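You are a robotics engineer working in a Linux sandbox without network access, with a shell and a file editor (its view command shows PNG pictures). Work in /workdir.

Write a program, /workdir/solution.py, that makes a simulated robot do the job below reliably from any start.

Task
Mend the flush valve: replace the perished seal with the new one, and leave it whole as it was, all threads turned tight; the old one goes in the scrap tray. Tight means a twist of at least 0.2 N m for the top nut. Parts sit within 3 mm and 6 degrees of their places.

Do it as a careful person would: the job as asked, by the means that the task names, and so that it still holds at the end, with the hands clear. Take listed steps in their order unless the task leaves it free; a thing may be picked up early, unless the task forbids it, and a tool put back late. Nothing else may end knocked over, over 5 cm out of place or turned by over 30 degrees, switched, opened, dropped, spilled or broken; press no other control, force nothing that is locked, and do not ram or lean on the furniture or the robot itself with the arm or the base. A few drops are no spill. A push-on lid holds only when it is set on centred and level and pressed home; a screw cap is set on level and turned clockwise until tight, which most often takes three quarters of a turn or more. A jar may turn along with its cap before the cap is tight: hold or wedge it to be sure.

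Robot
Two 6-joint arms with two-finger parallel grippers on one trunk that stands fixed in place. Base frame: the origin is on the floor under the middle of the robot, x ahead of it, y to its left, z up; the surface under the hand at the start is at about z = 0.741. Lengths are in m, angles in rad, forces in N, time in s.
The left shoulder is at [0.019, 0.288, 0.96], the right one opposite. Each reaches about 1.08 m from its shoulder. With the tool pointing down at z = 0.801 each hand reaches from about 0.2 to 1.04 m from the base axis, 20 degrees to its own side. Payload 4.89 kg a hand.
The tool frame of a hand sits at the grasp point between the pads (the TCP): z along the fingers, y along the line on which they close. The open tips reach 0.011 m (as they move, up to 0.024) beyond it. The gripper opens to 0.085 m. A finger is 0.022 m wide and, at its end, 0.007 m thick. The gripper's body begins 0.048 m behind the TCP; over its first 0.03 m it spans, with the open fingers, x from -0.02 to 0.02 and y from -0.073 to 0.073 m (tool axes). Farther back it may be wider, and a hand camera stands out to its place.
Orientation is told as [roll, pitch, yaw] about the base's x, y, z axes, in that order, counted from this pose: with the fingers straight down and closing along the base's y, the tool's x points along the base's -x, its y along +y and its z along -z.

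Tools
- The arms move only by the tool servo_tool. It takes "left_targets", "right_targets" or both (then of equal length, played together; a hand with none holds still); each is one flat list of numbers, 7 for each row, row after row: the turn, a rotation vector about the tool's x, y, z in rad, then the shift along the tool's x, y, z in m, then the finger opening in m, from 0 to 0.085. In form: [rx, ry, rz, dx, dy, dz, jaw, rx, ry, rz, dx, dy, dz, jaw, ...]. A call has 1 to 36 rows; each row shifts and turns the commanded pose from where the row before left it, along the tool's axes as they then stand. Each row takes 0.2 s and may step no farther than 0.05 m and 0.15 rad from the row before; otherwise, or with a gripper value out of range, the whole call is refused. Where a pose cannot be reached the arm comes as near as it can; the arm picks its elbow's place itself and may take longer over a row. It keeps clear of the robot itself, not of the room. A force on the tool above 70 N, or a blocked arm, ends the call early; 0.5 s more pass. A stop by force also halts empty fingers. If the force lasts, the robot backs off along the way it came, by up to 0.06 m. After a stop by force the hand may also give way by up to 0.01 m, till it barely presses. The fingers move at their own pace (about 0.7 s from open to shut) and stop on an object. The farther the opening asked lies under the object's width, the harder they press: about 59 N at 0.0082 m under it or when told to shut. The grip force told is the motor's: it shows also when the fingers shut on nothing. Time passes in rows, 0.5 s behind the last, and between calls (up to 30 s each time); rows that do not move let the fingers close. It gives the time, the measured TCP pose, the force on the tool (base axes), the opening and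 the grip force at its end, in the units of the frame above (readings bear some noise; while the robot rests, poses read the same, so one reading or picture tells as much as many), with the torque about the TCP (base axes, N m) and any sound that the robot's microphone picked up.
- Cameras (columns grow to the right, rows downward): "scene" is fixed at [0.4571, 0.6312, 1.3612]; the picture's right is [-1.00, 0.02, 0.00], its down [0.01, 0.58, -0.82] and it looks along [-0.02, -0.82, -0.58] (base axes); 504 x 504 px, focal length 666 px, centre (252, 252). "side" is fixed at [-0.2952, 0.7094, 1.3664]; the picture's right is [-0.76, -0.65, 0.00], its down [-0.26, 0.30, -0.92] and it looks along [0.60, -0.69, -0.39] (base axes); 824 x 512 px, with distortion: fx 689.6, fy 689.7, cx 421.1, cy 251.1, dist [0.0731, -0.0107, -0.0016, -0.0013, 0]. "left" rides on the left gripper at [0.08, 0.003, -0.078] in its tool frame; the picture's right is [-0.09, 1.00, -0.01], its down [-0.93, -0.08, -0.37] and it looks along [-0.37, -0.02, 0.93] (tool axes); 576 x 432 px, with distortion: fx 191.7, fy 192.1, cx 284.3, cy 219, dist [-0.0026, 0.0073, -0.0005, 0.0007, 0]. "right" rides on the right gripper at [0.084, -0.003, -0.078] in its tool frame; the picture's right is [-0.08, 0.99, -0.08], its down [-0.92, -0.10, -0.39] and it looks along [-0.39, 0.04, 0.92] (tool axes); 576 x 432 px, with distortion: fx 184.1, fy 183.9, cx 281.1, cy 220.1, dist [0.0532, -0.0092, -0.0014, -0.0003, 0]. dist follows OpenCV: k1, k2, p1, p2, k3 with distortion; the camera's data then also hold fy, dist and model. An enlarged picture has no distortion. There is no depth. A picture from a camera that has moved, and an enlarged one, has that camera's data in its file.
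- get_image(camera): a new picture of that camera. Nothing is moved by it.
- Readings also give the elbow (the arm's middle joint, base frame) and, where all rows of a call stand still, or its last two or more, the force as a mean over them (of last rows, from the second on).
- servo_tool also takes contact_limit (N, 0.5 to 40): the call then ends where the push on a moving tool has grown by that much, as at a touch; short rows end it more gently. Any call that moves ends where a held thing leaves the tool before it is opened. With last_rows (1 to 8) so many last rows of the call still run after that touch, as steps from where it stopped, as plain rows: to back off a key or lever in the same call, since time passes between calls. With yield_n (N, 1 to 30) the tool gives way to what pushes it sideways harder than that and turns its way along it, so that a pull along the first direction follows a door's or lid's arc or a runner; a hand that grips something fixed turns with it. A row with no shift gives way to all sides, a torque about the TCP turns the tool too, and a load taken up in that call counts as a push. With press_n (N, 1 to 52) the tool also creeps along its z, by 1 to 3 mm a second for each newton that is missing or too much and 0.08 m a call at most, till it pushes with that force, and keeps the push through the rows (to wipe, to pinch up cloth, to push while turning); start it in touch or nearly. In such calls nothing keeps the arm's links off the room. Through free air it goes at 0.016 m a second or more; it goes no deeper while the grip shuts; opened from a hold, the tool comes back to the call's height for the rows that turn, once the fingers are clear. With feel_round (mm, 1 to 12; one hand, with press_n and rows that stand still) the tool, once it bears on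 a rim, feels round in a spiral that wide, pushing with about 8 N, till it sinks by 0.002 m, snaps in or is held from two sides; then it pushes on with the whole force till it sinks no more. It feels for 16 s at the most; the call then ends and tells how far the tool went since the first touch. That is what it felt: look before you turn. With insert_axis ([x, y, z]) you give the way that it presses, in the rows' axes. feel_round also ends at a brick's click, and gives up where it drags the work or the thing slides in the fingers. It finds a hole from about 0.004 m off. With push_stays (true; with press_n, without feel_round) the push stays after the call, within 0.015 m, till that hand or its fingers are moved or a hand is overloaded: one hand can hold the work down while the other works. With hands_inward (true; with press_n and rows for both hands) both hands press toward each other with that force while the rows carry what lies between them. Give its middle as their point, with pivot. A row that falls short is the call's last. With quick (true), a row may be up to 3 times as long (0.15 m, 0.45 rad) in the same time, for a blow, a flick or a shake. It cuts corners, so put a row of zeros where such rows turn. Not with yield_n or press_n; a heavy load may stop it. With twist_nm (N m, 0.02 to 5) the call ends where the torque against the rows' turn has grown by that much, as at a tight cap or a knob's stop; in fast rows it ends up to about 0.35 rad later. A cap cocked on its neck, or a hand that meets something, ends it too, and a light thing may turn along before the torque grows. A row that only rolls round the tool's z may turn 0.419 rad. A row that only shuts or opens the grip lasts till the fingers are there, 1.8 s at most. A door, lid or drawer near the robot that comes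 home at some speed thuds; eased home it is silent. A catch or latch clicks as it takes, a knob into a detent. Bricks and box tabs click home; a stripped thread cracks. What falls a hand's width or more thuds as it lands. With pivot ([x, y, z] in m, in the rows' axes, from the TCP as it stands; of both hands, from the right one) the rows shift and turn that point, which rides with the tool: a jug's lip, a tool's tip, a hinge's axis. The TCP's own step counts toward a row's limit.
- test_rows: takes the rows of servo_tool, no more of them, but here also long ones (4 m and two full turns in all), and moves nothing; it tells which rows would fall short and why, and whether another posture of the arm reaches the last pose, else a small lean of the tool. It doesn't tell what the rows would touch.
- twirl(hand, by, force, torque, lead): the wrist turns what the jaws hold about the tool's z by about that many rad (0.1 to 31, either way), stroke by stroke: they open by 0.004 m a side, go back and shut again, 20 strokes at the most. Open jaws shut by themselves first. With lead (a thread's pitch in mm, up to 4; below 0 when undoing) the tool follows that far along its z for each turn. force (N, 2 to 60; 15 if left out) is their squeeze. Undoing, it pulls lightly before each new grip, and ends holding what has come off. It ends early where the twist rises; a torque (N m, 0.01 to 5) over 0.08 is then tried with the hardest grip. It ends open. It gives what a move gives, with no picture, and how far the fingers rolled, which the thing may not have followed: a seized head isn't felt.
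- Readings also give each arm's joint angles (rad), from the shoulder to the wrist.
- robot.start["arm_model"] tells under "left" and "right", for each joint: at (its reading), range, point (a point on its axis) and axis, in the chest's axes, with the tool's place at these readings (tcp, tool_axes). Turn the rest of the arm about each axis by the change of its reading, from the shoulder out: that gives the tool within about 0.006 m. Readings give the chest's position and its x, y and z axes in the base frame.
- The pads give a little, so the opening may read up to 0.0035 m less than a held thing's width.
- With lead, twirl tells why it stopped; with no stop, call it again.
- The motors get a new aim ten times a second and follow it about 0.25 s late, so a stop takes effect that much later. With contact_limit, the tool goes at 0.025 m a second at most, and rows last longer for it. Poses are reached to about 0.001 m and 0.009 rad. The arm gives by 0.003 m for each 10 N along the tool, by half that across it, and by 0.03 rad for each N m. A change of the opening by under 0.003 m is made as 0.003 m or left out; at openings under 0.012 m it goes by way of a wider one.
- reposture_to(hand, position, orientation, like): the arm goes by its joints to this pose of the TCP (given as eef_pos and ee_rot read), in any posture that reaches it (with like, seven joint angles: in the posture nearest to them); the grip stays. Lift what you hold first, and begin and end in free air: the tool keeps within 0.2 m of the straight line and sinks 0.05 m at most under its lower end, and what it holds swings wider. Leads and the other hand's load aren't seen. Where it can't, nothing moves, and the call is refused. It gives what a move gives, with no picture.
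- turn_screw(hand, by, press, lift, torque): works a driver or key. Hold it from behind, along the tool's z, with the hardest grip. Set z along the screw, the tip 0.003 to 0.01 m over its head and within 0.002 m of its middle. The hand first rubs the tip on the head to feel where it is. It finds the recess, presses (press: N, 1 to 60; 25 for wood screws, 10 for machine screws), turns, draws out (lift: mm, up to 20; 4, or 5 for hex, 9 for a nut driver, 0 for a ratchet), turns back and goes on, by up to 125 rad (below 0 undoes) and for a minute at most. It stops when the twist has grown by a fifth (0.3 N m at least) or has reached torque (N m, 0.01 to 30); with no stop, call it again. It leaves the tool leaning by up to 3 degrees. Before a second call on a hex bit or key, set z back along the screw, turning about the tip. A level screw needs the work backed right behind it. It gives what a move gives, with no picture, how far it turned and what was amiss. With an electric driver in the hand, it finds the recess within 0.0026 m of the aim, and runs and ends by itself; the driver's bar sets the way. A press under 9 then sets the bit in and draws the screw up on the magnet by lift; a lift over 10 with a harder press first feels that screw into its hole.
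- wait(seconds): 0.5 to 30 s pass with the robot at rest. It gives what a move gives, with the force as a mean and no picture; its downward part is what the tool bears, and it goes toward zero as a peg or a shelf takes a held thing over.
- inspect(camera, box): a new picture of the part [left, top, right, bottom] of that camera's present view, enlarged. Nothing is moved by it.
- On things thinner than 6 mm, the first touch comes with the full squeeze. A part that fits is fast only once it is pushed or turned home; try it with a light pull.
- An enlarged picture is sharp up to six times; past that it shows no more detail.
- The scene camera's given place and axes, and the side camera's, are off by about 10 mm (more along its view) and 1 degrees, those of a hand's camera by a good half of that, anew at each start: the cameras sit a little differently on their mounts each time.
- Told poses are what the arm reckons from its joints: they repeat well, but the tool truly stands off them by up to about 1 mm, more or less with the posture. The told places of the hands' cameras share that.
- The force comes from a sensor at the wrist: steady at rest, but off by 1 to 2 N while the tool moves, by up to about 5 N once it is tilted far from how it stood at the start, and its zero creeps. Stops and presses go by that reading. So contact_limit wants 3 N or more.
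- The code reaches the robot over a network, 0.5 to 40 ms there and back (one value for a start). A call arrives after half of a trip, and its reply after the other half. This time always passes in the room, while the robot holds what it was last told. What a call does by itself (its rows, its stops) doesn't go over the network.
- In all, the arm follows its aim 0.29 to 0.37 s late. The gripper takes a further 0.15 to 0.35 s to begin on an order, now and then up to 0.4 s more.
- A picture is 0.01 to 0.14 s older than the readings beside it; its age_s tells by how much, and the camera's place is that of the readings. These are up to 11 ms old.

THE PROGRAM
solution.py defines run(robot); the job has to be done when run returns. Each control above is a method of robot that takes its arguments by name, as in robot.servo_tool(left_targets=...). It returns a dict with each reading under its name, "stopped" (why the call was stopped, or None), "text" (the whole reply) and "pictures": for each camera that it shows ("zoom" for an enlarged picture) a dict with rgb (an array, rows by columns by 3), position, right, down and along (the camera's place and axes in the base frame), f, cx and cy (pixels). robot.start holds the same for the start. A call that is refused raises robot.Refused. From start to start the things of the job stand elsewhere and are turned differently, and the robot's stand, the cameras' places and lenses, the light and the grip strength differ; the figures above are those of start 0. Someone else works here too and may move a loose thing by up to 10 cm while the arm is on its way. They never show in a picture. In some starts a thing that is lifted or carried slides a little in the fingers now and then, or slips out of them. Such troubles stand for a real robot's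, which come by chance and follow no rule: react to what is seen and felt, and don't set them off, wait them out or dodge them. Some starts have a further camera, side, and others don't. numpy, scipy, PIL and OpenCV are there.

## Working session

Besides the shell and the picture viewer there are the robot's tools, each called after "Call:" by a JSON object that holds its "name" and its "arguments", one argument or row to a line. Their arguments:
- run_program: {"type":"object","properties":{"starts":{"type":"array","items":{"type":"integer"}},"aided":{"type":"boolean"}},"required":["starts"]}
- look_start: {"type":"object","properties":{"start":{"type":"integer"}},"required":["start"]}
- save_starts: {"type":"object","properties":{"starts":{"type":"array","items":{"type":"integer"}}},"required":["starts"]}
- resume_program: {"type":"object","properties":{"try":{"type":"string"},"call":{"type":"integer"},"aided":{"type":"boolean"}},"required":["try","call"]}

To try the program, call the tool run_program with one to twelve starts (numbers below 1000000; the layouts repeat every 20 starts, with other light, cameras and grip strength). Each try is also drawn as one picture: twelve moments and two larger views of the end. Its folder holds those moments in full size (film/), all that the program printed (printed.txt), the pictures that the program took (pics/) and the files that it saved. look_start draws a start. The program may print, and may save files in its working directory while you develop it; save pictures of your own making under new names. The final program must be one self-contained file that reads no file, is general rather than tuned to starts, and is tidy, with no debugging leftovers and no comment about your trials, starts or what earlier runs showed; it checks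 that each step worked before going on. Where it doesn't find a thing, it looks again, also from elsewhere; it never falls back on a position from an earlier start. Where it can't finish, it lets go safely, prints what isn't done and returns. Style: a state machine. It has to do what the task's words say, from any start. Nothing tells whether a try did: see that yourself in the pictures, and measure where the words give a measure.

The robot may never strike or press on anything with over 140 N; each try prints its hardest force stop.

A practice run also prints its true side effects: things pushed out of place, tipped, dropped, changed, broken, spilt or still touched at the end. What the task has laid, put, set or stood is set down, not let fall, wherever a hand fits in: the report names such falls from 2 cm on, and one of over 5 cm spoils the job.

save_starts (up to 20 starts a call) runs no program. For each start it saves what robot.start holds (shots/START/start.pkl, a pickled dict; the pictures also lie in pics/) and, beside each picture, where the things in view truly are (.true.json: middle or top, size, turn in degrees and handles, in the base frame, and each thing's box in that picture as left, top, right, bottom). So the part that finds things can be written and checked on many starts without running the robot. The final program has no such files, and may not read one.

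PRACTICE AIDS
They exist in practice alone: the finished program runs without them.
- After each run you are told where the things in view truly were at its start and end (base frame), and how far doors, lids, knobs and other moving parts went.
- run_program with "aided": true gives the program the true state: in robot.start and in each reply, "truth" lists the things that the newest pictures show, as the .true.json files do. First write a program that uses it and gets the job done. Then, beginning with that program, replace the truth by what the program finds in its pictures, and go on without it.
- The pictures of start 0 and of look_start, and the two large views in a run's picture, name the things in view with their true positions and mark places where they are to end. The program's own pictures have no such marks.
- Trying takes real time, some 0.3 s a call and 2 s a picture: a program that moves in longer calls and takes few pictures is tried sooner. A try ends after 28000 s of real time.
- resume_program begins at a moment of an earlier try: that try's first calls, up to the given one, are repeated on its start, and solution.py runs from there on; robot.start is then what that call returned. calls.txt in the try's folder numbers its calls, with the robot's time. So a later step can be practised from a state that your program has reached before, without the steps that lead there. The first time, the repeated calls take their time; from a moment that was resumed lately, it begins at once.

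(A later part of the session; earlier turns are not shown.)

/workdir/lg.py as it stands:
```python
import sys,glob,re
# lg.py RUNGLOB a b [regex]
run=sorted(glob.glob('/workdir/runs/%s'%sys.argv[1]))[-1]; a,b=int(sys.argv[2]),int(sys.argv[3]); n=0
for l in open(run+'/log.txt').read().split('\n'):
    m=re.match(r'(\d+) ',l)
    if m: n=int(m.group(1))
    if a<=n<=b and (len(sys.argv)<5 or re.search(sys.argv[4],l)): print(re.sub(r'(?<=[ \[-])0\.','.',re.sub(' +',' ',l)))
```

```bash
cd /workdir && python lg.py 013_start1 0 26 | cut -c1-170;  python lg.py 013_start2 0 400 'match|calib|scale|==|tray|pillars|nut_is_on|test' | cut -c1-130 | head -70
```

```text
== find_valve t0 real 0
1 pic left
 match <genexpr> plate sup .07 d[.8 -.5 -.4] tilt .0 
 match <genexpr> plate sup .08 d[2.8 -1.8 -1.5] tilt .0 
 match <genexpr> plate sup .08 d[2.2 -1.4 -1.2] tilt .0 
 match <genexpr> plate sup .08 d[-9.8 6.3 5.3] tilt .0 
 match <genexpr> plate sup .15 d[-3.8 2.5 2.0] tilt .0 
 match <genexpr> plate sup .16 d[-3.2 2.1 1.7] tilt .0 
 match <genexpr> plate sup .09 d[-5.8 3.7 3.1] tilt .0 
 match <genexpr> plate sup .09 d[1.3 -.8 -.7] tilt .0 
 match <genexpr> plate sup .08 d[.8 -.5 -.4] tilt .0 
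 match <genexpr> plate sup .10 d[-.2 .1 .1] tilt .0 
 match <genexpr> plate sup .09 d[-1.2 .7 .6] tilt .0 
 match <genexpr> plate sup .08 d[-.8 .5 .4] tilt .0 
 match <genexpr> plate sup .10 d[-.4 .3 .2] tilt .0 
 match <genexpr> plate sup .10 d[.2 -.1 -.1] tilt .0 
 match <genexpr> plate sup .10 d[.4 -.3 -.2] tilt .0 
 match <genexpr> plate sup .10 d[1.2 -.8 -.6] tilt .0 
 match <genexpr> plate sup .11 d[1.0 -.6 -.5] tilt .0 
 match <genexpr> plate sup .09 d[-1.0 .6 .5] tilt .0 
 match <genexpr> plate sup .11 d[-.7 .4 .4] tilt .0 
 match <genexpr> plate sup .09 d[-2.0 1.3 1.1] tilt .0 
 match <genexpr> plate sup .10 d[-2.1 1.4 1.1] tilt .0 
 match <genexpr> plate sup .10 d[-.7 .5 .4] tilt .0 
 match <genexpr> plate sup .10 d[-1.7 1.1 .9] tilt .0 
 match <genexpr> plate sup .11 d[-.2 .1 .1] tilt .0 
 match <genexpr> plate sup .13 d[.9 -.6 -.5] tilt .0 
 match <genexpr> plate sup .12 d[.4 -.3 -.2] tilt .0 
 match <genexpr> plate sup .10 d[-1.1 .7 .6] tilt .0 
 match <genexpr> plate sup .15 d[.3 -.1 -.2] tilt .0 
 match <genexpr> plate sup .15 d[.5 -.2 -.3] tilt .0 
 match <genexpr> plate sup .15 d[-5.5 1.9 2.9] tilt .0 
 match <genexpr> plate sup .17 d[-3.9 1.3 2.1] tilt .0 
 match <genexpr> plate sup .16 d[1.6 -.5 -.8] tilt .0 
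 match <genexpr> plate sup .16 d[1.2 -.4 -.7] tilt .0 
 match <genexpr> plate sup .16 d[-4.5 1.5 2.4] tilt .0 
 match <genexpr> plate sup .15 d[-4.7 1.6 2.5] tilt .0 
 match <genexpr> plate sup .14 d[1.2 -.4 -.6] tilt .0 
 match <genexpr> plate sup .10 d[-2.2 .7 1.1] tilt .0 
 match <genexpr> plate sup .09 d[-1.2 .4 .7] tilt .0 
 match <genexpr> plate sup .10 d[-.2 .1 .1] tilt .0 
 match <genexpr> plate sup .11 d[.1 -.0 -.0] tilt .0 
 match <genexpr> plate sup .11 d[.6 -.2 -.3] tilt .0 
 match <genexpr> plate sup .12 d[.8 -.3 -.4] tilt .0 
 match <genexpr> plate sup .12 d[-.3 .1 .1] tilt .0 
 match <genexpr> plate sup .11 d[-.5 .2 .2] tilt .0 
 match <genexpr> plate sup .10 d[-1.9 .6 1.0] tilt .0 
 match <genexpr> plate sup .10 d[-3.8 1.3 2.0] tilt .0 
 match <genexpr> plate sup .09 d[-3.0 1.0 1.6] tilt .0 
 match <genexpr> plate sup .11 d[-1.1 .4 .6] tilt .0 
 match <genexpr> plate sup .11 d[-1.4 .5 .8] tilt .0 
 match <genexpr> plate sup .11 d[-.8 .3 .4] tilt .0 
 match <genexpr> plate sup .11 d[-.5 .2 .3] tilt .0 
 match <genexpr> plate sup .12 d[-2.0 .7 1.1] tilt .0 
 match <genexpr> plate sup .11 d[-2.1 .7 1.1] tilt .0 
 match <genexpr> plate sup .10 d[-3.7 1.2 2.0] tilt .0 
 see_valve None
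2 pic left
 match <genexpr> plate sup .14 d[.3 -.1 -.2] tilt .0 
 match <genexpr> plate sup .14 d[5.0 -1.7 -2.6] tilt .0 
 match <genexpr> plate sup .14 d[.5 -.2 -.3] tilt .0 
 match <genexpr> plate sup .12 d[-9.2 3.1 4.9] tilt .0 
 match <genexpr> plate sup .13 d[-1.0 .4 .6] tilt .0 
 match <genexpr> plate sup .14 d[1.3 -.4 -.7] tilt .0 
 match <genexpr> plate sup .14 d[2.4 -.8 -1.3] tilt .0 
 match <genexpr> plate sup .13 d[-.1 .0 .1] tilt .0 
 match <genexpr> plate sup .13 d[.6 -.2 -.3] tilt .0 
 match <genexpr> plate sup .09 d[-7.2 2.4 3.8] tilt .0 
 match <genexpr> plate sup .09 d[-3.7 1.3 2.0] tilt .0 
 match <genexpr> plate sup .09 d[-2.3 .8 1.2] tilt .0 
 match <genexpr> plate sup .11 d[-.9 .3 .5] tilt .0 
 match <genexpr> plate sup .10 d[2.3 -.8 -1.2] tilt .0 
 match <genexpr> plate sup .09 d[-.5 .2 .2] tilt .0 
 match <genexpr> plate sup .11 d[-1.8 .6 1.0] tilt .0 
 match <genexpr> plate sup .11 d[-1.9 .6 1.0] tilt .0 
 match <genexpr> plate sup .09 d[-3.1 1.1 1.7] tilt .0 
 match <genexpr> plate sup .09 d[-7.3 2.5 3.9] tilt .0 
 match <genexpr> plate sup .08 d[-6.4 2.2 3.4] tilt .0 
 match <genexpr> plate sup .09 d[-3.4 1.2 1.8] tilt .0 
 match <genexpr> plate sup .10 d[-2.0 .7 1.1] tilt .0 
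 match <genexpr> plate sup .09 d[.3 -.1 -.2] tilt .0 
 match <genexpr> plate sup .10 d[-1.4 .5 .7] tilt .0 
 match <genexpr> plate sup .10 d[-2.5 .8 1.3] tilt .0 
 match <genexpr> plate sup .10 d[-2.7 .9 1.5] tilt .0 
 match <genexpr> plate sup .09 d[-6.5 2.2 3.5] tilt .0 
 match <genexpr> plate sup .12 d[-4.3 2.8 2.3] tilt .0 
 match <genexpr> plate sup .11 d[-3.1 2.0 1.7] tilt .0 
 match <genexpr> plate sup .11 d[-2.5 1.6 1.4] tilt .0 
 match <genexpr> plate sup .11 d[-5.5 3.5 2.9] tilt .0 
 match <genexpr> plate sup .17 d[.7 -.4 -.4] tilt .0 
 match <genexpr> plate sup .17 d[.8 -.5 -.4] tilt .0 
 match <genexpr> plate sup .08 d[2.6 -1.7 -1.4] tilt .0 
 match <genexpr> plate sup .13 d[.7 -.5 -.4] tilt .0 
 match <genexpr> plate sup .13 d[-3.3 2.1 1.8] tilt .0 
 match <genexpr> plate sup .09 d[.1 -.1 -.0] tilt .0 
 match <genexpr> plate sup .09 d[-.4 .2 .2] tilt .0 
 match <genexpr> plate sup .09 d[-.4 .3 .2] tilt .0 
 match <genexpr> plate sup .08 d[.8 -.5 -.4] tilt .0 
 match <genexpr> plate sup .08 d[-.1 .1 .1] tilt .0 
 match <genexpr> plate sup .10 d[-1.8 1.1 1.0] tilt .0 
 match <genexpr> plate sup .09 d[-1.8 1.2 1.0] tilt .0 
 match <genexpr> plate sup .08 d[-1.2 .8 .7] tilt .0 
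 match <genexpr> plate sup .08 d[.3 -.2 -.2] tilt .0 
 match <genexpr> plate sup .05 d[1.1 -.7 -.6] tilt .0 
 match <genexpr> plate sup .04 d[3.2 -2.0 -1.7] tilt .0 
 match <genexpr> plate sup .05 d[4.6 -3.0 -2.5] tilt .0 
 match <genexpr> plate sup .07 d[8.1 -5.2 -4.3] tilt .0 
 match <genexpr> plate sup .14 d[-8.6 5.5 4.6] tilt .0 
 match <genexpr> plate sup .15 d[-6.4 4.1 3.4] tilt .0 
 match <genexpr> plate sup .15 d[-7.5 4.9 4.0] tilt .0 
 match <genexpr> plate sup .05 d[3.6 -2.3 -1.9] tilt .0 
 match <genexpr> plate sup .05 d[3.2 -2.1 -1.7] tilt .0 
 see_valve None
3 pic right
 match <genexpr> plate sup .44 d[1.2 1.1 -1.0] tilt .0 
 match <genexpr> plate sup .41 d[.9 .9 -.8] tilt .0 
 match <genexpr> plate sup .41 d[.6 .6 -.5] tilt .0 
 match <genexpr> plate sup .43 d[.7 .6 -.6] tilt .0 
 match <genexpr> plate sup .33 d[7.7 7.1 -6.6] tilt .0 
 match <genexpr> plate sup .48 d[5.0 4.6 -4.3] tilt .0 
 match <genexpr> plate sup .43 d[.2 .2 -.1] tilt .0 
 match <genexpr> plate sup .43 d[.8 .7 -.7] tilt .0 
 match <genexpr> plate sup .41 d[2.0 1.8 -1.7] tilt .0 
 match <genexpr> plate sup .45 d[1.1 1.0 -1.0] tilt .0 
 match <genexpr> plate sup .41 d[.7 .7 -.6] tilt .0 
 match <genexpr> plate sup .42 d[-1.0 -.9 .8] tilt .0 
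 match <genexpr> plate sup .42 d[1.0 .9 -.8] tilt .0 
 match <genexpr> plate sup .33 d[7.7 7.0 -6.6] tilt .0 
 match <genexpr> plate sup .47 d[4.9 4.5 -4.2] tilt .0 
 match <genexpr> plate sup .43 d[-.1 -.1 .1] tilt .0 
 match <genexpr> plate sup .44 d[.6 .6 -.5] tilt .0 
 match <genexpr> plate sup .41 d[1.8 1.7 -1.6] tilt .0 
 match <genexpr> plate sup .35 d[-5.0 -4.5 4.2] tilt .0 
 match <genexpr> plate sup .32 d[-4.6 -4.2 4.0] tilt .0 
 match <genexpr> plate sup .32 d[-4.6 -4.2 3.9] tilt .0 
 match <genexpr> plate sup .31 d[-4.4 -4.0 3.7] tilt .0 
 match <genexpr> plate sup .38 d[-8.0 -7.3 6.8] tilt .0 
 match <genexpr> plate sup .43 d[-7.4 -6.8 6.4] tilt .0 
 match <genexpr> plate sup .34 d[-5.0 -4.6 4.3] tilt .0 
 match <genexpr> plate sup .35 d[-4.9 -4.5 4.2] tilt .0 
 match <genexpr> plate sup .35 d[-4.8 -4.3 4.1] tilt .0 
 match <genexpr> plate sup .11 d[-3.7 -2.0 2.2] tilt .0 
 match <genexpr> plate sup .10 d[-3.7 -2.0 2.2] tilt .0 
 match <genexpr> plate sup .10 d[-3.2 -1.7 1.9] tilt .0 
 match <genexpr> plate sup .10 d[-1.0 -.5 .6] tilt .0 
 match <genexpr> plate sup .10 d[10.8 5.8 -6.3] tilt .0 
 match <genexpr> plate sup .13 d[1.6 .8 -.9] tilt .0 
 match <genexpr> plate sup .11 d[-3.6 -1.9 2.1] tilt .0 
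 match <genexpr> plate sup .11 d[-6.1 -3.3 3.6] tilt .0 
 match <genexpr> plate sup .11 d[-5.9 -3.2 3.5] tilt .0 
 match <genexpr> plate sup .09 d[-.7 -.4 .4] tilt .0 
 match <genexpr> plate sup .09 d[.3 .2 -.2] tilt .0 
 match <genexpr> plate sup .09 d[-6.9 -3.7 4.0] tilt .0 
 match <genexpr> plate sup .09 d[.2 .1 -.1] tilt .0 
 match <genexpr> plate sup .11 d[-7.0 -3.8 4.1] tilt .0 
 match <genexpr> plate sup .11 d[-7.9 -4.3 4.6] tilt .0 
 match <genexpr> plate sup .10 d[-8.1 -4.4 4.7] tilt .0 
 match <genexpr> plate sup .10 d[-8.1 -4.4 4.8] tilt .0 
 match <genexpr> plate sup .09 d[-6.7 -3.6 3.9] tilt .0 
 match <genexpr> plate sup .09 d[8.1 4.4 -4.7] tilt .0 
 match <genexpr> plate sup .08 d[-.9 -.5 .5] tilt .0 
 match <genexpr> plate sup .09 d[7.4 4.0 -4.3] tilt .0 
 match <genexpr> plate sup .12 d[8.9 4.8 -5.2] tilt .0 
 match <genexpr> plate sup .12 d[8.6 4.6 -5.0] tilt .0 
 match <genexpr> plate sup .11 d[.1 .0 -.0] tilt .0 
 match <genexpr> plate sup .08 d[.5 .3 -.3] tilt .0 
 match <genexpr> plate sup .08 d[-.5 -.3 .3] tilt .0 
 match <genexpr> plate sup .10 d[6.1 3.3 -3.6] tilt .0 
 see_valve None
4 pic right
 match <genexpr> plate sup .05 d[-9.2 -5.0 5.4] tilt .0 
 match <genexpr> plate sup .06 d[-2.5 -1.3 1.4] tilt .0 
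 match <genexpr> plate sup .07 d[-2.5 -1.3 1.4] tilt .0 
 match <genexpr> plate sup .07 d[5.2 2.8 -3.0] tilt .0 
 match <genexpr> plate sup .05 d[-2.2 -1.2 1.3] tilt .0 
 match <genexpr> plate sup .06 d[-.0 -.0 .0] tilt .0 
 match <genexpr> plate sup .08 d[2.1 1.2 -1.3] tilt .0 
 match <genexpr> plate sup .08 d[1.7 .9 -1.0] tilt .0 
 match <genexpr> plate sup .06 d[-3.0 -1.6 1.7] tilt .0 
 match <genexpr> plate sup .06 d[.7 .4 -.4] tilt .0 
 match <genexpr> plate sup .06 d[-5.4 -2.9 3.2] tilt .0 
 match <genexpr> plate sup .05 d[-6.6 -3.6 3.9] tilt .0 
 match <genexpr> plate sup .06 d[8.5 4.6 -5.0] tilt .0 
 match <genexpr> plate sup .08 d[-2.6 -1.4 1.5] tilt .0 
 match <genexpr> plate sup .09 d[-5.0 -2.7 2.9] tilt .0 
 match <genexpr> plate sup .07 d[1.6 .9 -.9] tilt .0 
 match <genexpr> plate sup .07 d[.8 .4 -.5] tilt .0 
 match <genexpr> plate sup .05 d[-4.1 -2.2 2.4] tilt .0 
 match <genexpr> plate sup .05 d[7.6 4.1 -4.4] tilt .0 
 match <genexpr> plate sup .05 d[7.0 3.8 -4.1] tilt .0 
 match <genexpr> plate sup .05 d[7.7 4.1 -4.5] tilt .0 
 match <genexpr> plate sup .08 d[8.9 4.8 -5.2] tilt .0 
 match <genexpr> plate sup .09 d[9.3 5.0 -5.4] tilt .0 
 match <genexpr> plate sup .08 d[1.9 1.0 -1.1] tilt .0 
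 match <genexpr> plate sup .06 d[.1 .0 -.1] tilt .0 
 match <genexpr> plate sup .05 d[7.7 4.2 -4.5] tilt .0 
 match <genexpr> plate sup .04 d[6.5 3.5 -3.8] tilt .0 
 match <genexpr> plate sup .30 d[1.1 .5 -.5] tilt .0 
 match <genexpr> plate sup .29 d[-.1 -.1 .1] tilt .0 
 match <genexpr> plate sup .32 d[1.6 .7 -.8] tilt .0 
 match <genexpr> plate sup .27 d[1.0 .5 -.5] tilt .0 
 match <genexpr> plate sup .27 d[-.1 -.0 .0] tilt .0 
 match <genexpr> plate sup .26 d[5.2 2.4 -2.5] tilt .0 
 match <genexpr> plate sup .32 d[2.6 1.2 -1.3] tilt .0 
 match <genexpr> plate sup .34 d[2.7 1.2 -1.3] tilt .0 
 match <genexpr> plate sup .30 d[2.2 1.0 -1.1] tilt .0 
 match <genexpr> plate sup .32 d[2.3 1.1 -1.1] tilt .0 
 match <genexpr> plate sup .31 d[-.2 -.1 .1] tilt .0 
 match <genexpr> plate sup .31 d[-.9 -.4 .4] tilt .0 
 match <genexpr> plate sup .25 d[4.4 2.0 -2.1] tilt .0 
 match <genexpr> plate sup .28 d[.5 .2 -.2] tilt .0 
 match <genexpr> plate sup .31 d[1.7 .8 -.8] tilt .0 
 match <genexpr> plate sup .30 d[5.7 2.6 -2.8] tilt .0 
 match <genexpr> plate sup .31 d[1.6 .7 -.8] tilt .0 
 match <genexpr> plate sup .32 d[.4 .2 -.2] tilt .0 
 match <genexpr> plate sup .11 d[3.4 1.6 -1.7] tilt .0 
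 match <genexpr> plate sup .13 d[-3.5 -1.6 1.7] tilt .0 
 match <genexpr> plate sup .12 d[-3.2 -1.5 1.6] tilt .0 
 match <genexpr> plate sup .14 d[-3.3 -1.5 1.6] tilt .0 
 match <genexpr> plate sup .18 d[-3.1 -1.4 1.5] tilt .0 
 match <genexpr> plate sup .16 d[.5 .2 -.2] tilt .0 
 match <genexpr> plate sup .12 d[-4.4 -2.0 2.1] tilt .0 
 match <genexpr> plate sup .14 d[-4.1 -1.9 2.0] tilt .0 
 match <genexpr> plate sup .16 d[-10.4 -4.8 5.1] tilt .0 
 match <genexpr> plate sup .15 d[2.4 .9 -1.2] tilt .0 
 match <genexpr> plate sup .14 d[11.1 4.0 -5.6] tilt .0 
 match <genexpr> plate sup .13 d[7.9 2.8 -4.0] tilt .0 
 match <genexpr> plate sup .13 d[10.2 3.7 -5.2] tilt .0 
 match <genexpr> plate sup .11 d[1.8 .6 -.9] tilt .0 
 match <genexpr> plate sup .11 d[2.1 .8 -1.1] tilt .0 
 match <genexpr> plate sup .10 d[2.2 .8 -1.1] tilt .0 
 match <genexpr> plate sup .14 d[11.7 4.2 -5.9] tilt .0 
 match <genexpr> plate sup .13 d[10.2 3.7 -5.2] tilt .0 
 match <genexpr> plate sup .25 d[2.7 1.0 -1.4] tilt .0 
 match <genexpr> plate sup .22 d[7.2 2.6 -3.6] tilt .0 
 match <genexpr> plate sup .25 d[9.5 3.4 -4.8] tilt .0 
 match <genexpr> plate sup .26 d[11.4 4.1 -5.8] tilt .0 
 match <genexpr> plate sup .24 d[10.1 3.7 -5.1] tilt .0 
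 match <genexpr> plate sup .24 d[10.8 3.9 -5.5] tilt .0 
 match <genexpr> plate sup .24 d[8.7 3.1 -4.4] tilt .0 
 match <genexpr> plate sup .23 d[8.7 3.2 -4.4] tilt .0 
 match <genexpr> plate sup .25 d[9.5 3.4 -4.8] tilt .0 
 match <genexpr> plate sup .26 d[-1.9 -.7 1.0] tilt .0 
 match <genexpr> plate sup .25 d[-1.3 -.5 .6] tilt .0 
 match <genexpr> plate sup .28 d[-.7 -.3 .4] tilt .0 
 match <genexpr> plate sup .29 d[2.0 .7 -1.0] tilt .0 
 match <genexpr> plate sup .36 d[3.8 1.4 -1.9] tilt .0 
 match <genexpr> plate sup .36 d[3.3 1.2 -1.7] tilt .0 
 match <genexpr> plate sup .28 d[2.6 .9 -1.3] tilt .0 
 match <genexpr> plate sup .24 d[-6.7 -2.4 3.4] tilt .0 
 match <genexpr> plate sup .27 d[-9.4 -3.4 4.7] tilt .0 
 see_valve None
5 l find_valve t8 [449.8 149.8 1100.7] F[.8 .5 .1] M-.05 g85.3 
6 pic left
7 pic left
 match <genexpr> plate sup .35 d[-.3 .1 .2] tilt .0 
 match <genexpr> plate sup .38 d[.4 -.2 -.2] tilt .0 
 match <genexpr> plate sup .41 d[1.3 -.5 -.8] tilt .0 
 match <genexpr> plate sup .41 d[-.1 .0 .0] tilt .0 
 match <genexpr> plate sup .40 d[-1.4 .6 .9] tilt .0 
 match <genexpr> plate sup .45 d[-1.2 .5 .8] tilt .0 
 match <genexpr> plate sup .42 d[-2.9 1.3 1.9] tilt .0 
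 match <genexpr> plate sup .39 d[-.6 .3 .4] tilt .0 
 match <genexpr> plate sup .37 d[-2.2 .9 1.4] tilt .0 
 match <genexpr> plate sup .62 d[-.3 .1 .2] tilt .0 
 match <genexpr> plate sup .60 d[-.2 .1 .1] tilt .0 
 match <genexpr> plate sup .59 d[-.0 .0 .0] tilt .0 
 match <genexpr> plate sup .63 d[-.0 .0 .0] tilt .0 
 match <genexpr> plate sup .76 d[-2.7 1.1 1.7] tilt .0 
 match <genexpr> plate sup .76 d[-2.5 1.1 1.6] tilt .0 
 match <genexpr> plate sup .65 d[-1.9 .8 1.3] tilt .0 
 match <genexpr> plate sup .60 d[-.3 .1 .2] tilt .0 
 match <genexpr> plate sup .61 d[-.4 .2 .2] tilt .0 
 match <genexpr> plate sup .62 d[-.5 .2 .3] tilt .0 
 match <genexpr> plate sup .60 d[-.4 .2 .3] tilt .0 
 match <genexpr> plate sup .59 d[-.2 .1 .2] tilt .0 
 match <genexpr> plate sup .63 d[-.3 .1 .2] tilt .0 
< truncated lines 278-342 >
...1] tilt .0 ERR[-.8 3.5 -9.6] ttilt 0
 match <genexpr> plate sup .44 d[-.0 -.0 .0] tilt .0 ERR[-.7 3.6 -9.7] ttilt 0
 match <genexpr> plate sup .42 d[-.0 -.0 .0] tilt .0 ERR[-.7 3.6 -9.7] ttilt 0
 see_valve None
16 r sightings_of/travel t20 [812.8 -23.2 953.3] F[-1.6 -2.7 .9] M-.13 g85.3 
17 pic right
 match <genexpr> plate sup .49 d[.0 .1 -.1] tilt .0 ERR[-3.4 .0 -8.8] ttilt 0
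 match <genexpr> plate sup .53 d[-.0 -.1 .1] tilt .0 ERR[-3.4 -.1 -8.7] ttilt 0
 match <genexpr> plate sup .52 d[-.0 -.1 .1] tilt .0 ERR[-3.4 -.1 -8.7] ttilt 0
 match <genexpr> plate sup .50 d[-.0 -.3 .2] tilt .0 ERR[-3.4 -.3 -8.6] ttilt 0
 match <genexpr> plate sup .69 d[-.0 -.6 .5] tilt .0 ERR[-3.4 -.6 -8.3] ttilt 0
 match <genexpr> plate sup .67 d[-.0 -.5 .4] tilt .0 ERR[-3.4 -.6 -8.4] ttilt 0
 match <genexpr> plate sup .51 d[-.0 -.1 .1] tilt .0 ERR[-3.4 -.1 -8.7] ttilt 0
 match <genexpr> plate sup .51 d[.0 .0 -.0] tilt .0 ERR[-3.4 -.0 -8.8] ttilt 0
 match <genexpr> plate sup .51 d[-.0 -.1 .1] tilt .0 ERR[-3.4 -.1 -8.7] ttilt 0
 match <genexpr> plate sup .50 d[.0 .1 -.1] tilt .0 ERR[-3.4 .1 -8.8] ttilt 0
 match <genexpr> plate sup .53 d[-.0 -.1 .1] tilt .0 ERR[-3.4 -.1 -8.7] ttilt 0
 match <genexpr> plate sup .53 d[-.0 -.1 .1] tilt .0 ERR[-3.4 -.1 -8.7] ttilt 0
 match <genexpr> plate sup .49 d[-.0 -.3 .2] tilt .0 ERR[-3.4 -.3 -8.6] ttilt 0
 match <genexpr> plate sup .69 d[-.0 -.6 .5] tilt .0 ERR[-3.4 -.6 -8.3] ttilt 0
 match <genexpr> plate sup .66 d[-.0 -.5 .4] tilt .0 ERR[-3.4 -.6 -8.4] ttilt 0
 match <genexpr> plate sup .51 d[-.0 -.1 .1] tilt .0 ERR[-3.4 -.1 -8.7] ttilt 0
 match <genexpr> plate sup .51 d[.0 .0 -.0] tilt .0 ERR[-3.4 -.0 -8.8] ttilt 0
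 match <genexpr> plate sup .51 d[-.0 -.1 .1] tilt .0 ERR[-3.4 -.1 -8.7] ttilt 0
 match <genexpr> plate sup .50 d[.0 .1 -.1] tilt .0 ERR[-3.4 .1 -8.9] ttilt 0
 match <genexpr> plate sup .53 d[-.0 -.1 .1] tilt .0 ERR[-3.4 -.1 -8.7] ttilt 0
 match <genexpr> plate sup .53 d[-.0 -.1 .1] tilt .0 ERR[-3.4 -.1 -8.7] ttilt 0
 match <genexpr> plate sup .50 d[-.0 -.3 .2] tilt .0 ERR[-3.4 -.3 -8.6] ttilt 0
 match <genexpr> plate sup .69 d[-.0 -.6 .5] tilt .0 ERR[-3.4 -.6 -8.3] ttilt 0
 match <genexpr> plate sup .66 d[-.0 -.5 .4] tilt .0 ERR[-3.4 -.6 -8.4] ttilt 0
 match <genexpr> plate sup .51 d[-.0 -.1 .1] tilt .0 ERR[-3.4 -.1 -8.7] ttilt 0
 match <genexpr> plate sup .51 d[-.0 -.0 .0] tilt .0 ERR[-3.4 -.0 -8.8] ttilt 0
 match <genexpr> plate sup .51 d[-.0 -.1 .1] tilt .0 ERR[-3.4 -.1 -8.7] ttilt 0
 see_valve [820.4 -5.3 744.6]
19 r sightings_of/travel t23 [804.7 -31.3 953.6] F[-.2 -.8 -.2] M0.00 g85.3 
20 pic right
 match <genexpr> plate sup .47 d[-.1 .4 -.7] tilt .0 ERR[-.7 -2.9 -8.4] ttilt 0
 match <genexpr> plate sup .48 d[-.0 .1 -.2] tilt .0 ERR[-.6 -3.2 -7.9] ttilt 0
 match <genexpr> plate sup .49 d[.0 -.0 .1] tilt .0 ERR[-.6 -3.3 -7.6] ttilt 0
 match <genexpr> plate sup .49 d[-.1 .2 -.4] tilt .0 ERR[-.7 -3.0 -8.1] ttilt 0
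 match <genexpr> plate sup .59 d[.3 -1.1 1.9] tilt .0 ERR[-.3 -4.4 -5.8] ttilt 0
 match <genexpr> plate sup .68 d[.3 -1.0 1.8] tilt .0 ERR[-.3 -4.3 -5.9] ttilt 0
 match <genexpr> plate sup .50 d[.0 -.2 .3] tilt .0 ERR[-.6 -3.4 -7.4] ttilt 0
 match <genexpr> plate sup .50 d[-.0 .0 -.1] tilt .0 ERR[-.6 -3.2 -7.8] ttilt 0
 match <genexpr> plate sup .49 d[-.0 .0 -.1] tilt .0 ERR[-.6 -3.2 -7.8] ttilt 0
 match <genexpr> plate sup .47 d[-.1 .4 -.6] tilt .0 ERR[-.7 -2.9 -8.3] ttilt 0
 match <genexpr> plate sup .48 d[-.0 .1 -.1] tilt .0 ERR[-.6 -3.2 -7.8] ttilt 0
 match <genexpr> plate sup .49 d[.0 -.0 .1] tilt .0 ERR[-.6 -3.3 -7.7] ttilt 0
 match <genexpr> plate sup .49 d[-.1 .2 -.4] tilt .0 ERR[-.7 -3.0 -8.1] ttilt 0
 match <genexpr> plate sup .59 d[.3 -1.1 1.9] tilt .0 ERR[-.3 -4.4 -5.8] ttilt 0
 match <genexpr> plate sup .68 d[.3 -1.1 1.9] tilt .0 ERR[-.3 -4.3 -5.9] ttilt 0
 match <genexpr> plate sup .51 d[.0 -.2 .3] tilt .0 ERR[-.6 -3.4 -7.4] ttilt 0
 match <genexpr> plate sup .50 d[-.0 .0 -.1] tilt .0 ERR[-.6 -3.2 -7.8] ttilt 0
 match <genexpr> plate sup .49 d[-.0 .0 -.0] tilt .0 ERR[-.6 -3.2 -7.8] ttilt 0
 match <genexpr> plate sup .46 d[-.1 .4 -.7] tilt .0 ERR[-.7 -2.9 -8.4] ttilt 0
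 match <genexpr> plate sup .49 d[-.0 .1 -.1] tilt .0 ERR[-.6 -3.2 -7.8] ttilt 0
 match <genexpr> plate sup .49 d[.0 -.1 .1] tilt .0 ERR[-.6 -3.3 -7.6] ttilt 0
 match <genexpr> plate sup .49 d[-.1 .2 -.4] tilt .0 ERR[-.7 -3.0 -8.1] ttilt 0
 match <genexpr> plate sup .59 d[.3 -1.1 1.9] tilt .0 ERR[-.3 -4.4 -5.8] ttilt 0
 match <genexpr> plate sup .68 d[.3 -1.1 1.9] tilt .0 ERR[-.3 -4.3 -5.9] ttilt 0
 match <genexpr> plate sup .51 d[.0 -.2 .3] tilt .0 ERR[-.6 -3.4 -7.5] ttilt 0
 match <genexpr> plate sup .50 d[-.0 .0 -.0] tilt .0 ERR[-.6 -3.2 -7.8] ttilt 0
 match <genexpr> plate sup .48 d[-.0 .0 -.0] tilt .0 ERR[-.6 -3.3 -7.7] ttilt 0
 see_valve None
22 r sightings_of/travel t29 [777.6 17.3 953.6] F[-.1 -.4 -.2] M0.00 g85.3 
23 pic right
 match <genexpr> plate sup .56 d[.1 -.1 -.2] tilt .0 ERR[2.7 2.6 -8.5] ttilt 0
 match <genexpr> plate sup .56 d[-.0 .0 .0] tilt .0 ERR[2.6 2.6 -8.3] ttilt 0
 match <genexpr> plate sup .58 d[-.0 .0 .1] tilt .0 ERR[2.6 2.7 -8.3] ttilt 0
 match <genexpr> plate sup .55 d[.0 -.0 -.0] tilt .0 ERR[2.6 2.6 -8.4] ttilt 0
 match <genexpr> plate sup .50 d[-1.7 1.0 2.3] tilt .0 ERR[.9 3.6 -6.0] ttilt 0
 match <genexpr> plate sup .59 d[-1.7 1.0 2.3] tilt .0 ERR[.9 3.6 -6.0] ttilt 0
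 match <genexpr> plate sup .57 d[-.1 .0 .1] tilt .0 ERR[2.5 2.7 -8.2] ttilt 0
 match <genexpr> plate sup .57 d[.0 -.0 -.0] tilt .0 ERR[2.6 2.6 -8.3] ttilt 0
 match <genexpr> plate sup .59 d[.0 -.0 -.0] tilt .0 ERR[2.6 2.6 -8.3] ttilt 0
 match <genexpr> plate sup .55 d[.1 -.1 -.1] tilt .0 ERR[2.7 2.6 -8.5] ttilt 0
 match <genexpr> plate sup .56 d[-.0 .0 .0] tilt .0 ERR[2.6 2.7 -8.3] ttilt 0
 match <genexpr> plate sup .58 d[-.1 .0 .1] tilt .0 ERR[2.6 2.7 -8.3] ttilt 0
 match <genexpr> plate sup .56 d[.0 -.0 -.0] tilt .0 ERR[2.6 2.6 -8.4] ttilt 0
 match <genexpr> plate sup .50 d[-1.7 1.0 2.3] tilt .0 ERR[.9 3.6 -6.0] ttilt 0
 match <genexpr> plate sup .59 d[-1.7 1.0 2.4] tilt .0 ERR[.9 3.6 -6.0] ttilt 0
 match <genexpr> plate sup .57 d[-.1 .1 .1] tilt .0 ERR[2.5 2.7 -8.2] ttilt 0
 match <genexpr> plate sup .57 d[.0 -.0 -.0] tilt .0 ERR[2.6 2.6 -8.4] ttilt 0
 match <genexpr> plate sup .58 d[.0 -.0 -.0] tilt .0 ERR[2.6 2.6 -8.3] ttilt 0
 match <genexpr> plate sup .56 d[.1 -.1 -.1] tilt .0 ERR[2.7 2.6 -8.5] ttilt 0
 match <genexpr> plate sup .56 d[-.0 .0 .0] tilt .0 ERR[2.6 2.7 -8.3] ttilt 0
 match <genexpr> plate sup .58 d[-.1 .0 .1] tilt .0 ERR[2.6 2.7 -8.3] ttilt 0
 match <genexpr> plate sup .55 d[.0 -.0 -.0] tilt .0 ERR[2.6 2.6 -8.4] ttilt 0
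 match <genexpr> plate sup .50 d[-1.7 1.0 2.3] tilt .0 ERR[.9 3.6 -6.0] ttilt 0
 match <genexpr> plate sup .59 d[-1.7 1.0 2.4] tilt .0 ERR[.9 3.6 -6.0] ttilt 0
 match <genexpr> plate sup .57 d[-.1 .1 .1] tilt .0 ERR[2.5 2.7 -8.2] ttilt 0
 match <genexpr> plate sup .57 d[.0 -.0 -.0] tilt .0 ERR[2.6 2.6 -8.4] ttilt 0
 match <genexpr> plate sup .58 d[-.0 .0 .0] tilt .0 ERR[2.6 2.6 -8.4] ttilt 0
 see_valve None
25 r sightings_of/travel t32 [743.4 3.8 983.7] F[1.6 .1 .1] M-.05 g85.3 
26 pic right
 match <genexpr> plate sup .52 d[.2 .0 -.1] tilt .0 ERR[2.3 3.0 -10.3] ttilt 0
 match <genexpr> plate sup .50 d[.1 .0 -.1] tilt .0 ERR[2.2 3.0 -10.2] ttilt 0
 match <genexpr> plate sup .47 d[-.0 -.0 .0] tilt .0 ERR[2.1 3.0 -10.1] ttilt 0
 match <genexpr> plate sup .44 d[-.3 -.0 .3] tilt .0 ERR[1.8 3.0 -9.9] ttilt 0
 match <genexpr> plate sup .66 d[-2.1 -.0 1.7] tilt .0 ERR[.0 3.0 -8.4] ttilt 0
 match <genexpr> plate sup .63 d[-1.9 -.0 1.5] tilt .0 ERR[.3 3.0 -8.6] ttilt 0
 match <genexpr> plate sup .53 d[.2 .0 -.2] tilt .0 ERR[2.4 3.0 -10.3] ttilt 0
 match <genexpr> plate sup .48 d[-.2 -.0 .2] tilt .0 ERR[2.0 3.0 -10.0] ttilt 0
 match <genexpr> plate sup .48 d[-.0 -.0 .0] tilt .0 ERR[2.1 3.0 -10.1] ttilt 0
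 match <genexpr> plate sup .52 d[.2 .0 -.1] tilt .0 ERR[2.3 3.0 -10.3] ttilt 0
 match <genexpr> plate sup .50 d[.1 .0 -.1] tilt .0 ERR[2.3 3.0 -10.2] ttilt 0
 match <genexpr> plate sup .48 d[-.0 -.0 .0] tilt .0 ERR[2.2 3.0 -10.1] ttilt 0
 match <genexpr> plate sup .43 d[-.4 -.0 .3] tilt .0 ERR[1.8 3.0 -9.9] ttilt 0
 match <genexpr> plate sup .66 d[-2.1 -.0 1.7] tilt .0 ERR[.0 3.0 -8.4] ttilt 0
 match <genexpr> plate sup .63 d[-1.9 -.0 1.5] tilt .0 ERR[.3 3.0 -8.6] ttilt 0
 match <genexpr> plate sup .53 d[.2 .0 -.1] tilt .0 ERR[2.4 3.0 -10.3] ttilt 0
 match <genexpr> plate sup .48 d[-.2 -.0 .2] tilt .0 ERR[2.0 3.0 -10.0] ttilt 0
 match <genexpr> plate sup .49 d[-.1 -.0 .0] tilt .0 ERR[2.1 3.0 -10.1] ttilt 0
 match <genexpr> plate sup .52 d[.1 .0 -.1] tilt .0 ERR[2.3 3.0 -10.3] ttilt 0
 match <genexpr> plate sup .50 d[.0 .0 -.0] tilt .0 ERR[2.2 3.0 -10.2] ttilt 0
 match <genexpr> plate sup .47 d[-.0 -.0 .0] tilt .0 ERR[2.2 3.0 -10.2] ttilt 0
 match <genexpr> plate sup .43 d[-.3 -.0 .3] tilt .0 ERR[1.9 3.0 -9.9] ttilt 0
 match <genexpr> plate sup .66 d[-2.2 -.0 1.8] tilt .0 ERR[.0 3.0 -8.4] ttilt 0
 match <genexpr> plate sup .62 d[-1.9 -.0 1.5] tilt .0 ERR[.3 3.0 -8.6] ttilt 0
 match <genexpr> plate sup .53 d[.2 .0 -.1] tilt .0 ERR[2.4 3.0 -10.3] ttilt 0
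 match <genexpr> plate sup .49 d[-.2 -.0 .2] tilt .0 ERR[2.0 3.0 -10.0] ttilt 0
 match <genexpr> plate sup .49 d[-.1 -.0 .1] tilt .0 ERR[2.1 3.0 -10.1] ttilt 0
 see_valve None
!! SETBACK Setback('the right camera does not show the valve well')
== recover t32 real 48
== find_valve t0 real 0
 match <genexpr> plate sup .65 d[-.0 .0 .0] tilt .0 ERR[-2.6 2.7 -8.2] ttilt 0
 match <genexpr> plate sup .66 d[-.0 .0 .0] tilt .0 ERR[-2.6 2.7 -8.2] ttilt 0
 match <genexpr> plate sup .65 d[.0 -.0 -.0] tilt .0 ERR[-2.6 2.7 -8.3] ttilt 0
 match <genexpr> plate sup .63 d[-.0 .2 .4] tilt .0 ERR[-2.6 2.9 -7.9] ttilt 0
 match <genexpr> plate sup .68 d[-.0 .9 1.3] tilt .0 ERR[-2.6 3.6 -7.0] ttilt 0
 match <genexpr> plate sup .80 d[-.0 1.2 1.8] tilt .0 ERR[-2.6 3.9 -6.5] ttilt 0
 match <genexpr> plate sup .66 d[.0 -.0 -.0] tilt .0 ERR[-2.6 2.7 -8.3] ttilt 0
 match <genexpr> plate sup .66 d[-.0 .1 .2] tilt .0 ERR[-2.6 2.8 -8.1] ttilt 0
 match <genexpr> plate sup .65 d[-.0 .0 .0] tilt .0 ERR[-2.6 2.7 -8.2] ttilt 0
 match <genexpr> plate sup .63 d[.0 -.2 -.3] tilt .0 ERR[-2.6 2.5 -8.6] ttilt 0
 match <genexpr> plate sup .66 d[-.0 .0 .1] tilt .0 ERR[-2.6 2.7 -8.3] ttilt 0
 match <genexpr> plate sup .65 d[.0 -.0 -.0] tilt .0 ERR[-2.6 2.7 -8.3] ttilt 0
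 match <genexpr> plate sup .63 d[-.0 .3 .4] tilt .0 ERR[-2.6 2.9 -7.9] ttilt 0
 match <genexpr> plate sup .65 d[-.0 1.6 2.4] tilt .0 ERR[-2.6 4.3 -5.9] ttilt 0
 match <genexpr> plate sup .80 d[-.0 1.2 1.8] tilt .0 ERR[-2.6 3.9 -6.5] ttilt 0
 match <genexpr> plate sup .66 d[.0 -.0 -.0] tilt .0 ERR[-2.6 2.7 -8.3] ttilt 0
 match <genexpr> plate sup .66 d[-.0 .2 .2] tilt .0 ERR[-2.6 2.8 -8.1] ttilt 0
 match <genexpr> plate sup .66 d[-.0 .0 .0] tilt .0 ERR[-2.6 2.7 -8.3] ttilt 0
 match <genexpr> plate sup .66 d[-.0 .0 .1] tilt .0 ERR[-2.6 2.7 -8.3] ttilt 0
 match <genexpr> plate sup .66 d[-.0 .0 .1] tilt .0 ERR[-2.6 2.7 -8.3] ttilt 0
 match <genexpr> plate sup .65 d[.0 -.0 -.0] tilt .0 ERR[-2.6 2.7 -8.3] ttilt 0
 match <genexpr> plate sup .63 d[-.0 .3 .4] tilt .0 ERR[-2.6 2.9 -7.9] ttilt 0
 match <genexpr> plate sup .68 d[-.0 .9 1.3] tilt .0 ERR[-2.6 3.5 -7.0] ttilt 0
 match <genexpr> plate sup .80 d[-.0 1.2 1.8] tilt .0 ERR[-2.6 3.9 -6.5] ttilt 0
 match <genexpr> plate sup .66 d[.0 -.0 -.0] tilt .0 ERR[-2.6 2.7 -8.3] ttilt 0
 match <genexpr> plate sup .66 d[-.0 .2 .3] tilt .0 ERR[-2.6 2.8 -8.1] ttilt 0
 match <genexpr> plate sup .66 d[-.0 .0 .1] tilt .0 ERR[-2.6 2.7 -8.3] ttilt 0
== measure_valve t0 real 2
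 match <genexpr> plate sup .60 d[-.0 -.0 .0] tilt .0 ERR[-1.1 6.8 -1.1] ttilt 0
 match <genexpr> plate sup .56 d[.1 .1 -.0] tilt .0 ERR[-1.1 6.9 -1.2] ttilt 0
 match <genexpr> plate sup .58 d[-.0 -.0 .0] tilt .0 ERR[-1.1 6.8 -1.1] ttilt 0
 match <genexpr> plate sup .54 d[-.1 -.1 .1] tilt .0 ERR[-1.2 6.7 -1.1] ttilt 0
 match <genexpr> plate sup .62 d[-1.7 -2.0 .9] tilt .0 ERR[-2.8 4.8 -.3] ttilt 0
 match <genexpr> plate sup .67 d[-1.2 -1.4 .6] tilt .0 ERR[-2.3 5.4 -.5] ttilt 0
 match <genexpr> plate sup .56 d[-.1 -.1 .1] tilt .0 ERR[-1.2 6.7 -1.1] ttilt 0
 match <genexpr> plate sup .57 d[.0 .0 -.0] tilt .0 ERR[-1.1 6.8 -1.1] ttilt 0
 match <genexpr> plate sup .59 d[.0 .0 -.0] tilt .0 ERR[-1.1 6.8 -1.1] ttilt 0
 match <genexpr> plate sup .61 d[-.0 -.0 .0] tilt .0 ERR[-1.2 6.8 -1.1] ttilt 0
 match <genexpr> plate sup .57 d[.1 .1 -.0] tilt .0 ERR[-1.1 6.9 -1.2] ttilt 0
 match <genexpr> plate sup .59 d[-.0 -.0 .0] tilt .0 ERR[-1.1 6.8 -1.1] ttilt 0
 match <genexpr> plate sup .53 d[-.1 -.1 .1] tilt .0 ERR[-1.2 6.7 -1.1] ttilt 0
 match <genexpr> plate sup .62 d[-1.7 -2.1 .9] tilt .0 ERR[-2.9 4.7 -.2] ttilt 0
 match <genexpr> plate sup .67 d[-1.2 -1.5 .6] tilt .0 ERR[-2.3 5.4 -.5] ttilt 0
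 match <genexpr> plate sup .56 d[-.1 -.1 .1] tilt .0 ERR[-1.2 6.7 -1.1] ttilt 0
 match <genexpr> plate sup .57 d[.0 .0 -.0] tilt .0 ERR[-1.1 6.8 -1.1] ttilt 0
 match <genexpr> plate sup .59 d[.0 .0 -.0] tilt .0 ERR[-1.1 6.8 -1.1] ttilt 0
 match <genexpr> plate sup .60 d[-.0 -.0 .0] tilt .0 ERR[-1.1 6.8 -1.1] ttilt 0
 match <genexpr> plate sup .57 d[.1 .1 -.0] tilt .0 ERR[-1.1 6.9 -1.2] ttilt 0
 match <genexpr> plate sup .58 d[-.0 -.0 .0] tilt .0 ERR[-1.1 6.8 -1.1] ttilt 0
 match <genexpr> plate sup .53 d[-.1 -.1 .1] tilt .0 ERR[-1.2 6.7 -1.1] ttilt 0
 match <genexpr> plate sup .62 d[-1.7 -2.0 .9] tilt .0 ERR[-2.8 4.8 -.3] ttilt 0
 match <genexpr> plate sup .67 d[-1.2 -1.5 .6] tilt .0 ERR[-2.3 5.4 -.5] ttilt 0
 match <genexpr> plate sup .59 d[-.1 -.1 .0] tilt .0 ERR[-1.2 6.8 -1.1] ttilt 0
 match <genexpr> plate sup .57 d[.0 .0 -.0] tilt .0 ERR[-1.1 6.8 -1.1] ttilt 0
 match <genexpr> plate sup .59 d[.0 .0 -.0] tilt .0 ERR[-1.1 6.8 -1.1] ttilt 0
 match <genexpr> plate sup .57 d[-.1 -.0 .0] tilt .0 ERR[-.1 5.3 -1.2] ttilt 0
 match <genexpr> plate sup .56 d[-.0 -.0 .0] tilt .0 ERR[-.1 5.3 -1.2] ttilt 0
 match <genexpr> plate sup .56 d[-.0 -.0 .0] tilt .0 ERR[-.1 5.3 -1.2] ttilt 0
 match <genexpr> plate sup .51 d[-.1 -.1 .1] tilt .0 ERR[-.2 5.3 -1.1] ttilt 0
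 match <genexpr> plate sup .62 d[-2.0 -1.1 1.6] tilt .0 ERR[-2.1 4.3 .3] ttilt 0
 match <genexpr> plate sup .69 d[-1.4 -.8 1.1] tilt .0 ERR[-1.5 4.6 -.1] ttilt 0
 match <genexpr> plate sup .56 d[-.1 -.0 .1] tilt .0 ERR[-.1 5.3 -1.2] ttilt 0
 match <genexpr> plate sup .55 d[-.1 -.1 .1] tilt .0 ERR[-.2 5.3 -1.1] ttilt 0
 match <genexpr> plate sup .56 d[-.1 -.1 .1] tilt .0 ERR[-.2 5.3 -1.1] ttilt 0
 match <genexpr> plate sup .57 d[-.0 -.0 .0] tilt .0 ERR[-.1 5.3 -1.2] ttilt 0
 match <genexpr> plate sup .56 d[-.0 -.0 .0] tilt .0 ERR[-.1 5.3 -1.2] ttilt 0
 match <genexpr> plate sup .56 d[.0 .0 -.0] tilt .0 ERR[-.1 5.3 -1.2] ttilt 0
 match <genexpr> plate sup .51 d[-.1 -.1 .1] tilt .0 ERR[-.2 5.3 -1.1] ttilt 0
 match <genexpr> plate sup .61 d[-1.9 -1.0 1.4] tilt .0 ERR[-1.9 4.3 .2] ttilt 0Traceback (most recent call last):
  File "/workdir/lg.py", line 7, in <module>
    if a<=n<=b and (len(sys.argv)<5 or re.search(sys.argv[4],l)): print(re.sub(r'(?<=[ \[-])0\.','.',re.sub(' +',' ',l)))
                                                                  ~~~~~^^^^^^^^^^^^^^^^^^^^^^^^^^^^^^^^^^^^^^^^^^^^^^^^^^
BrokenPipeError: [Errno 32] Broken pipe
```

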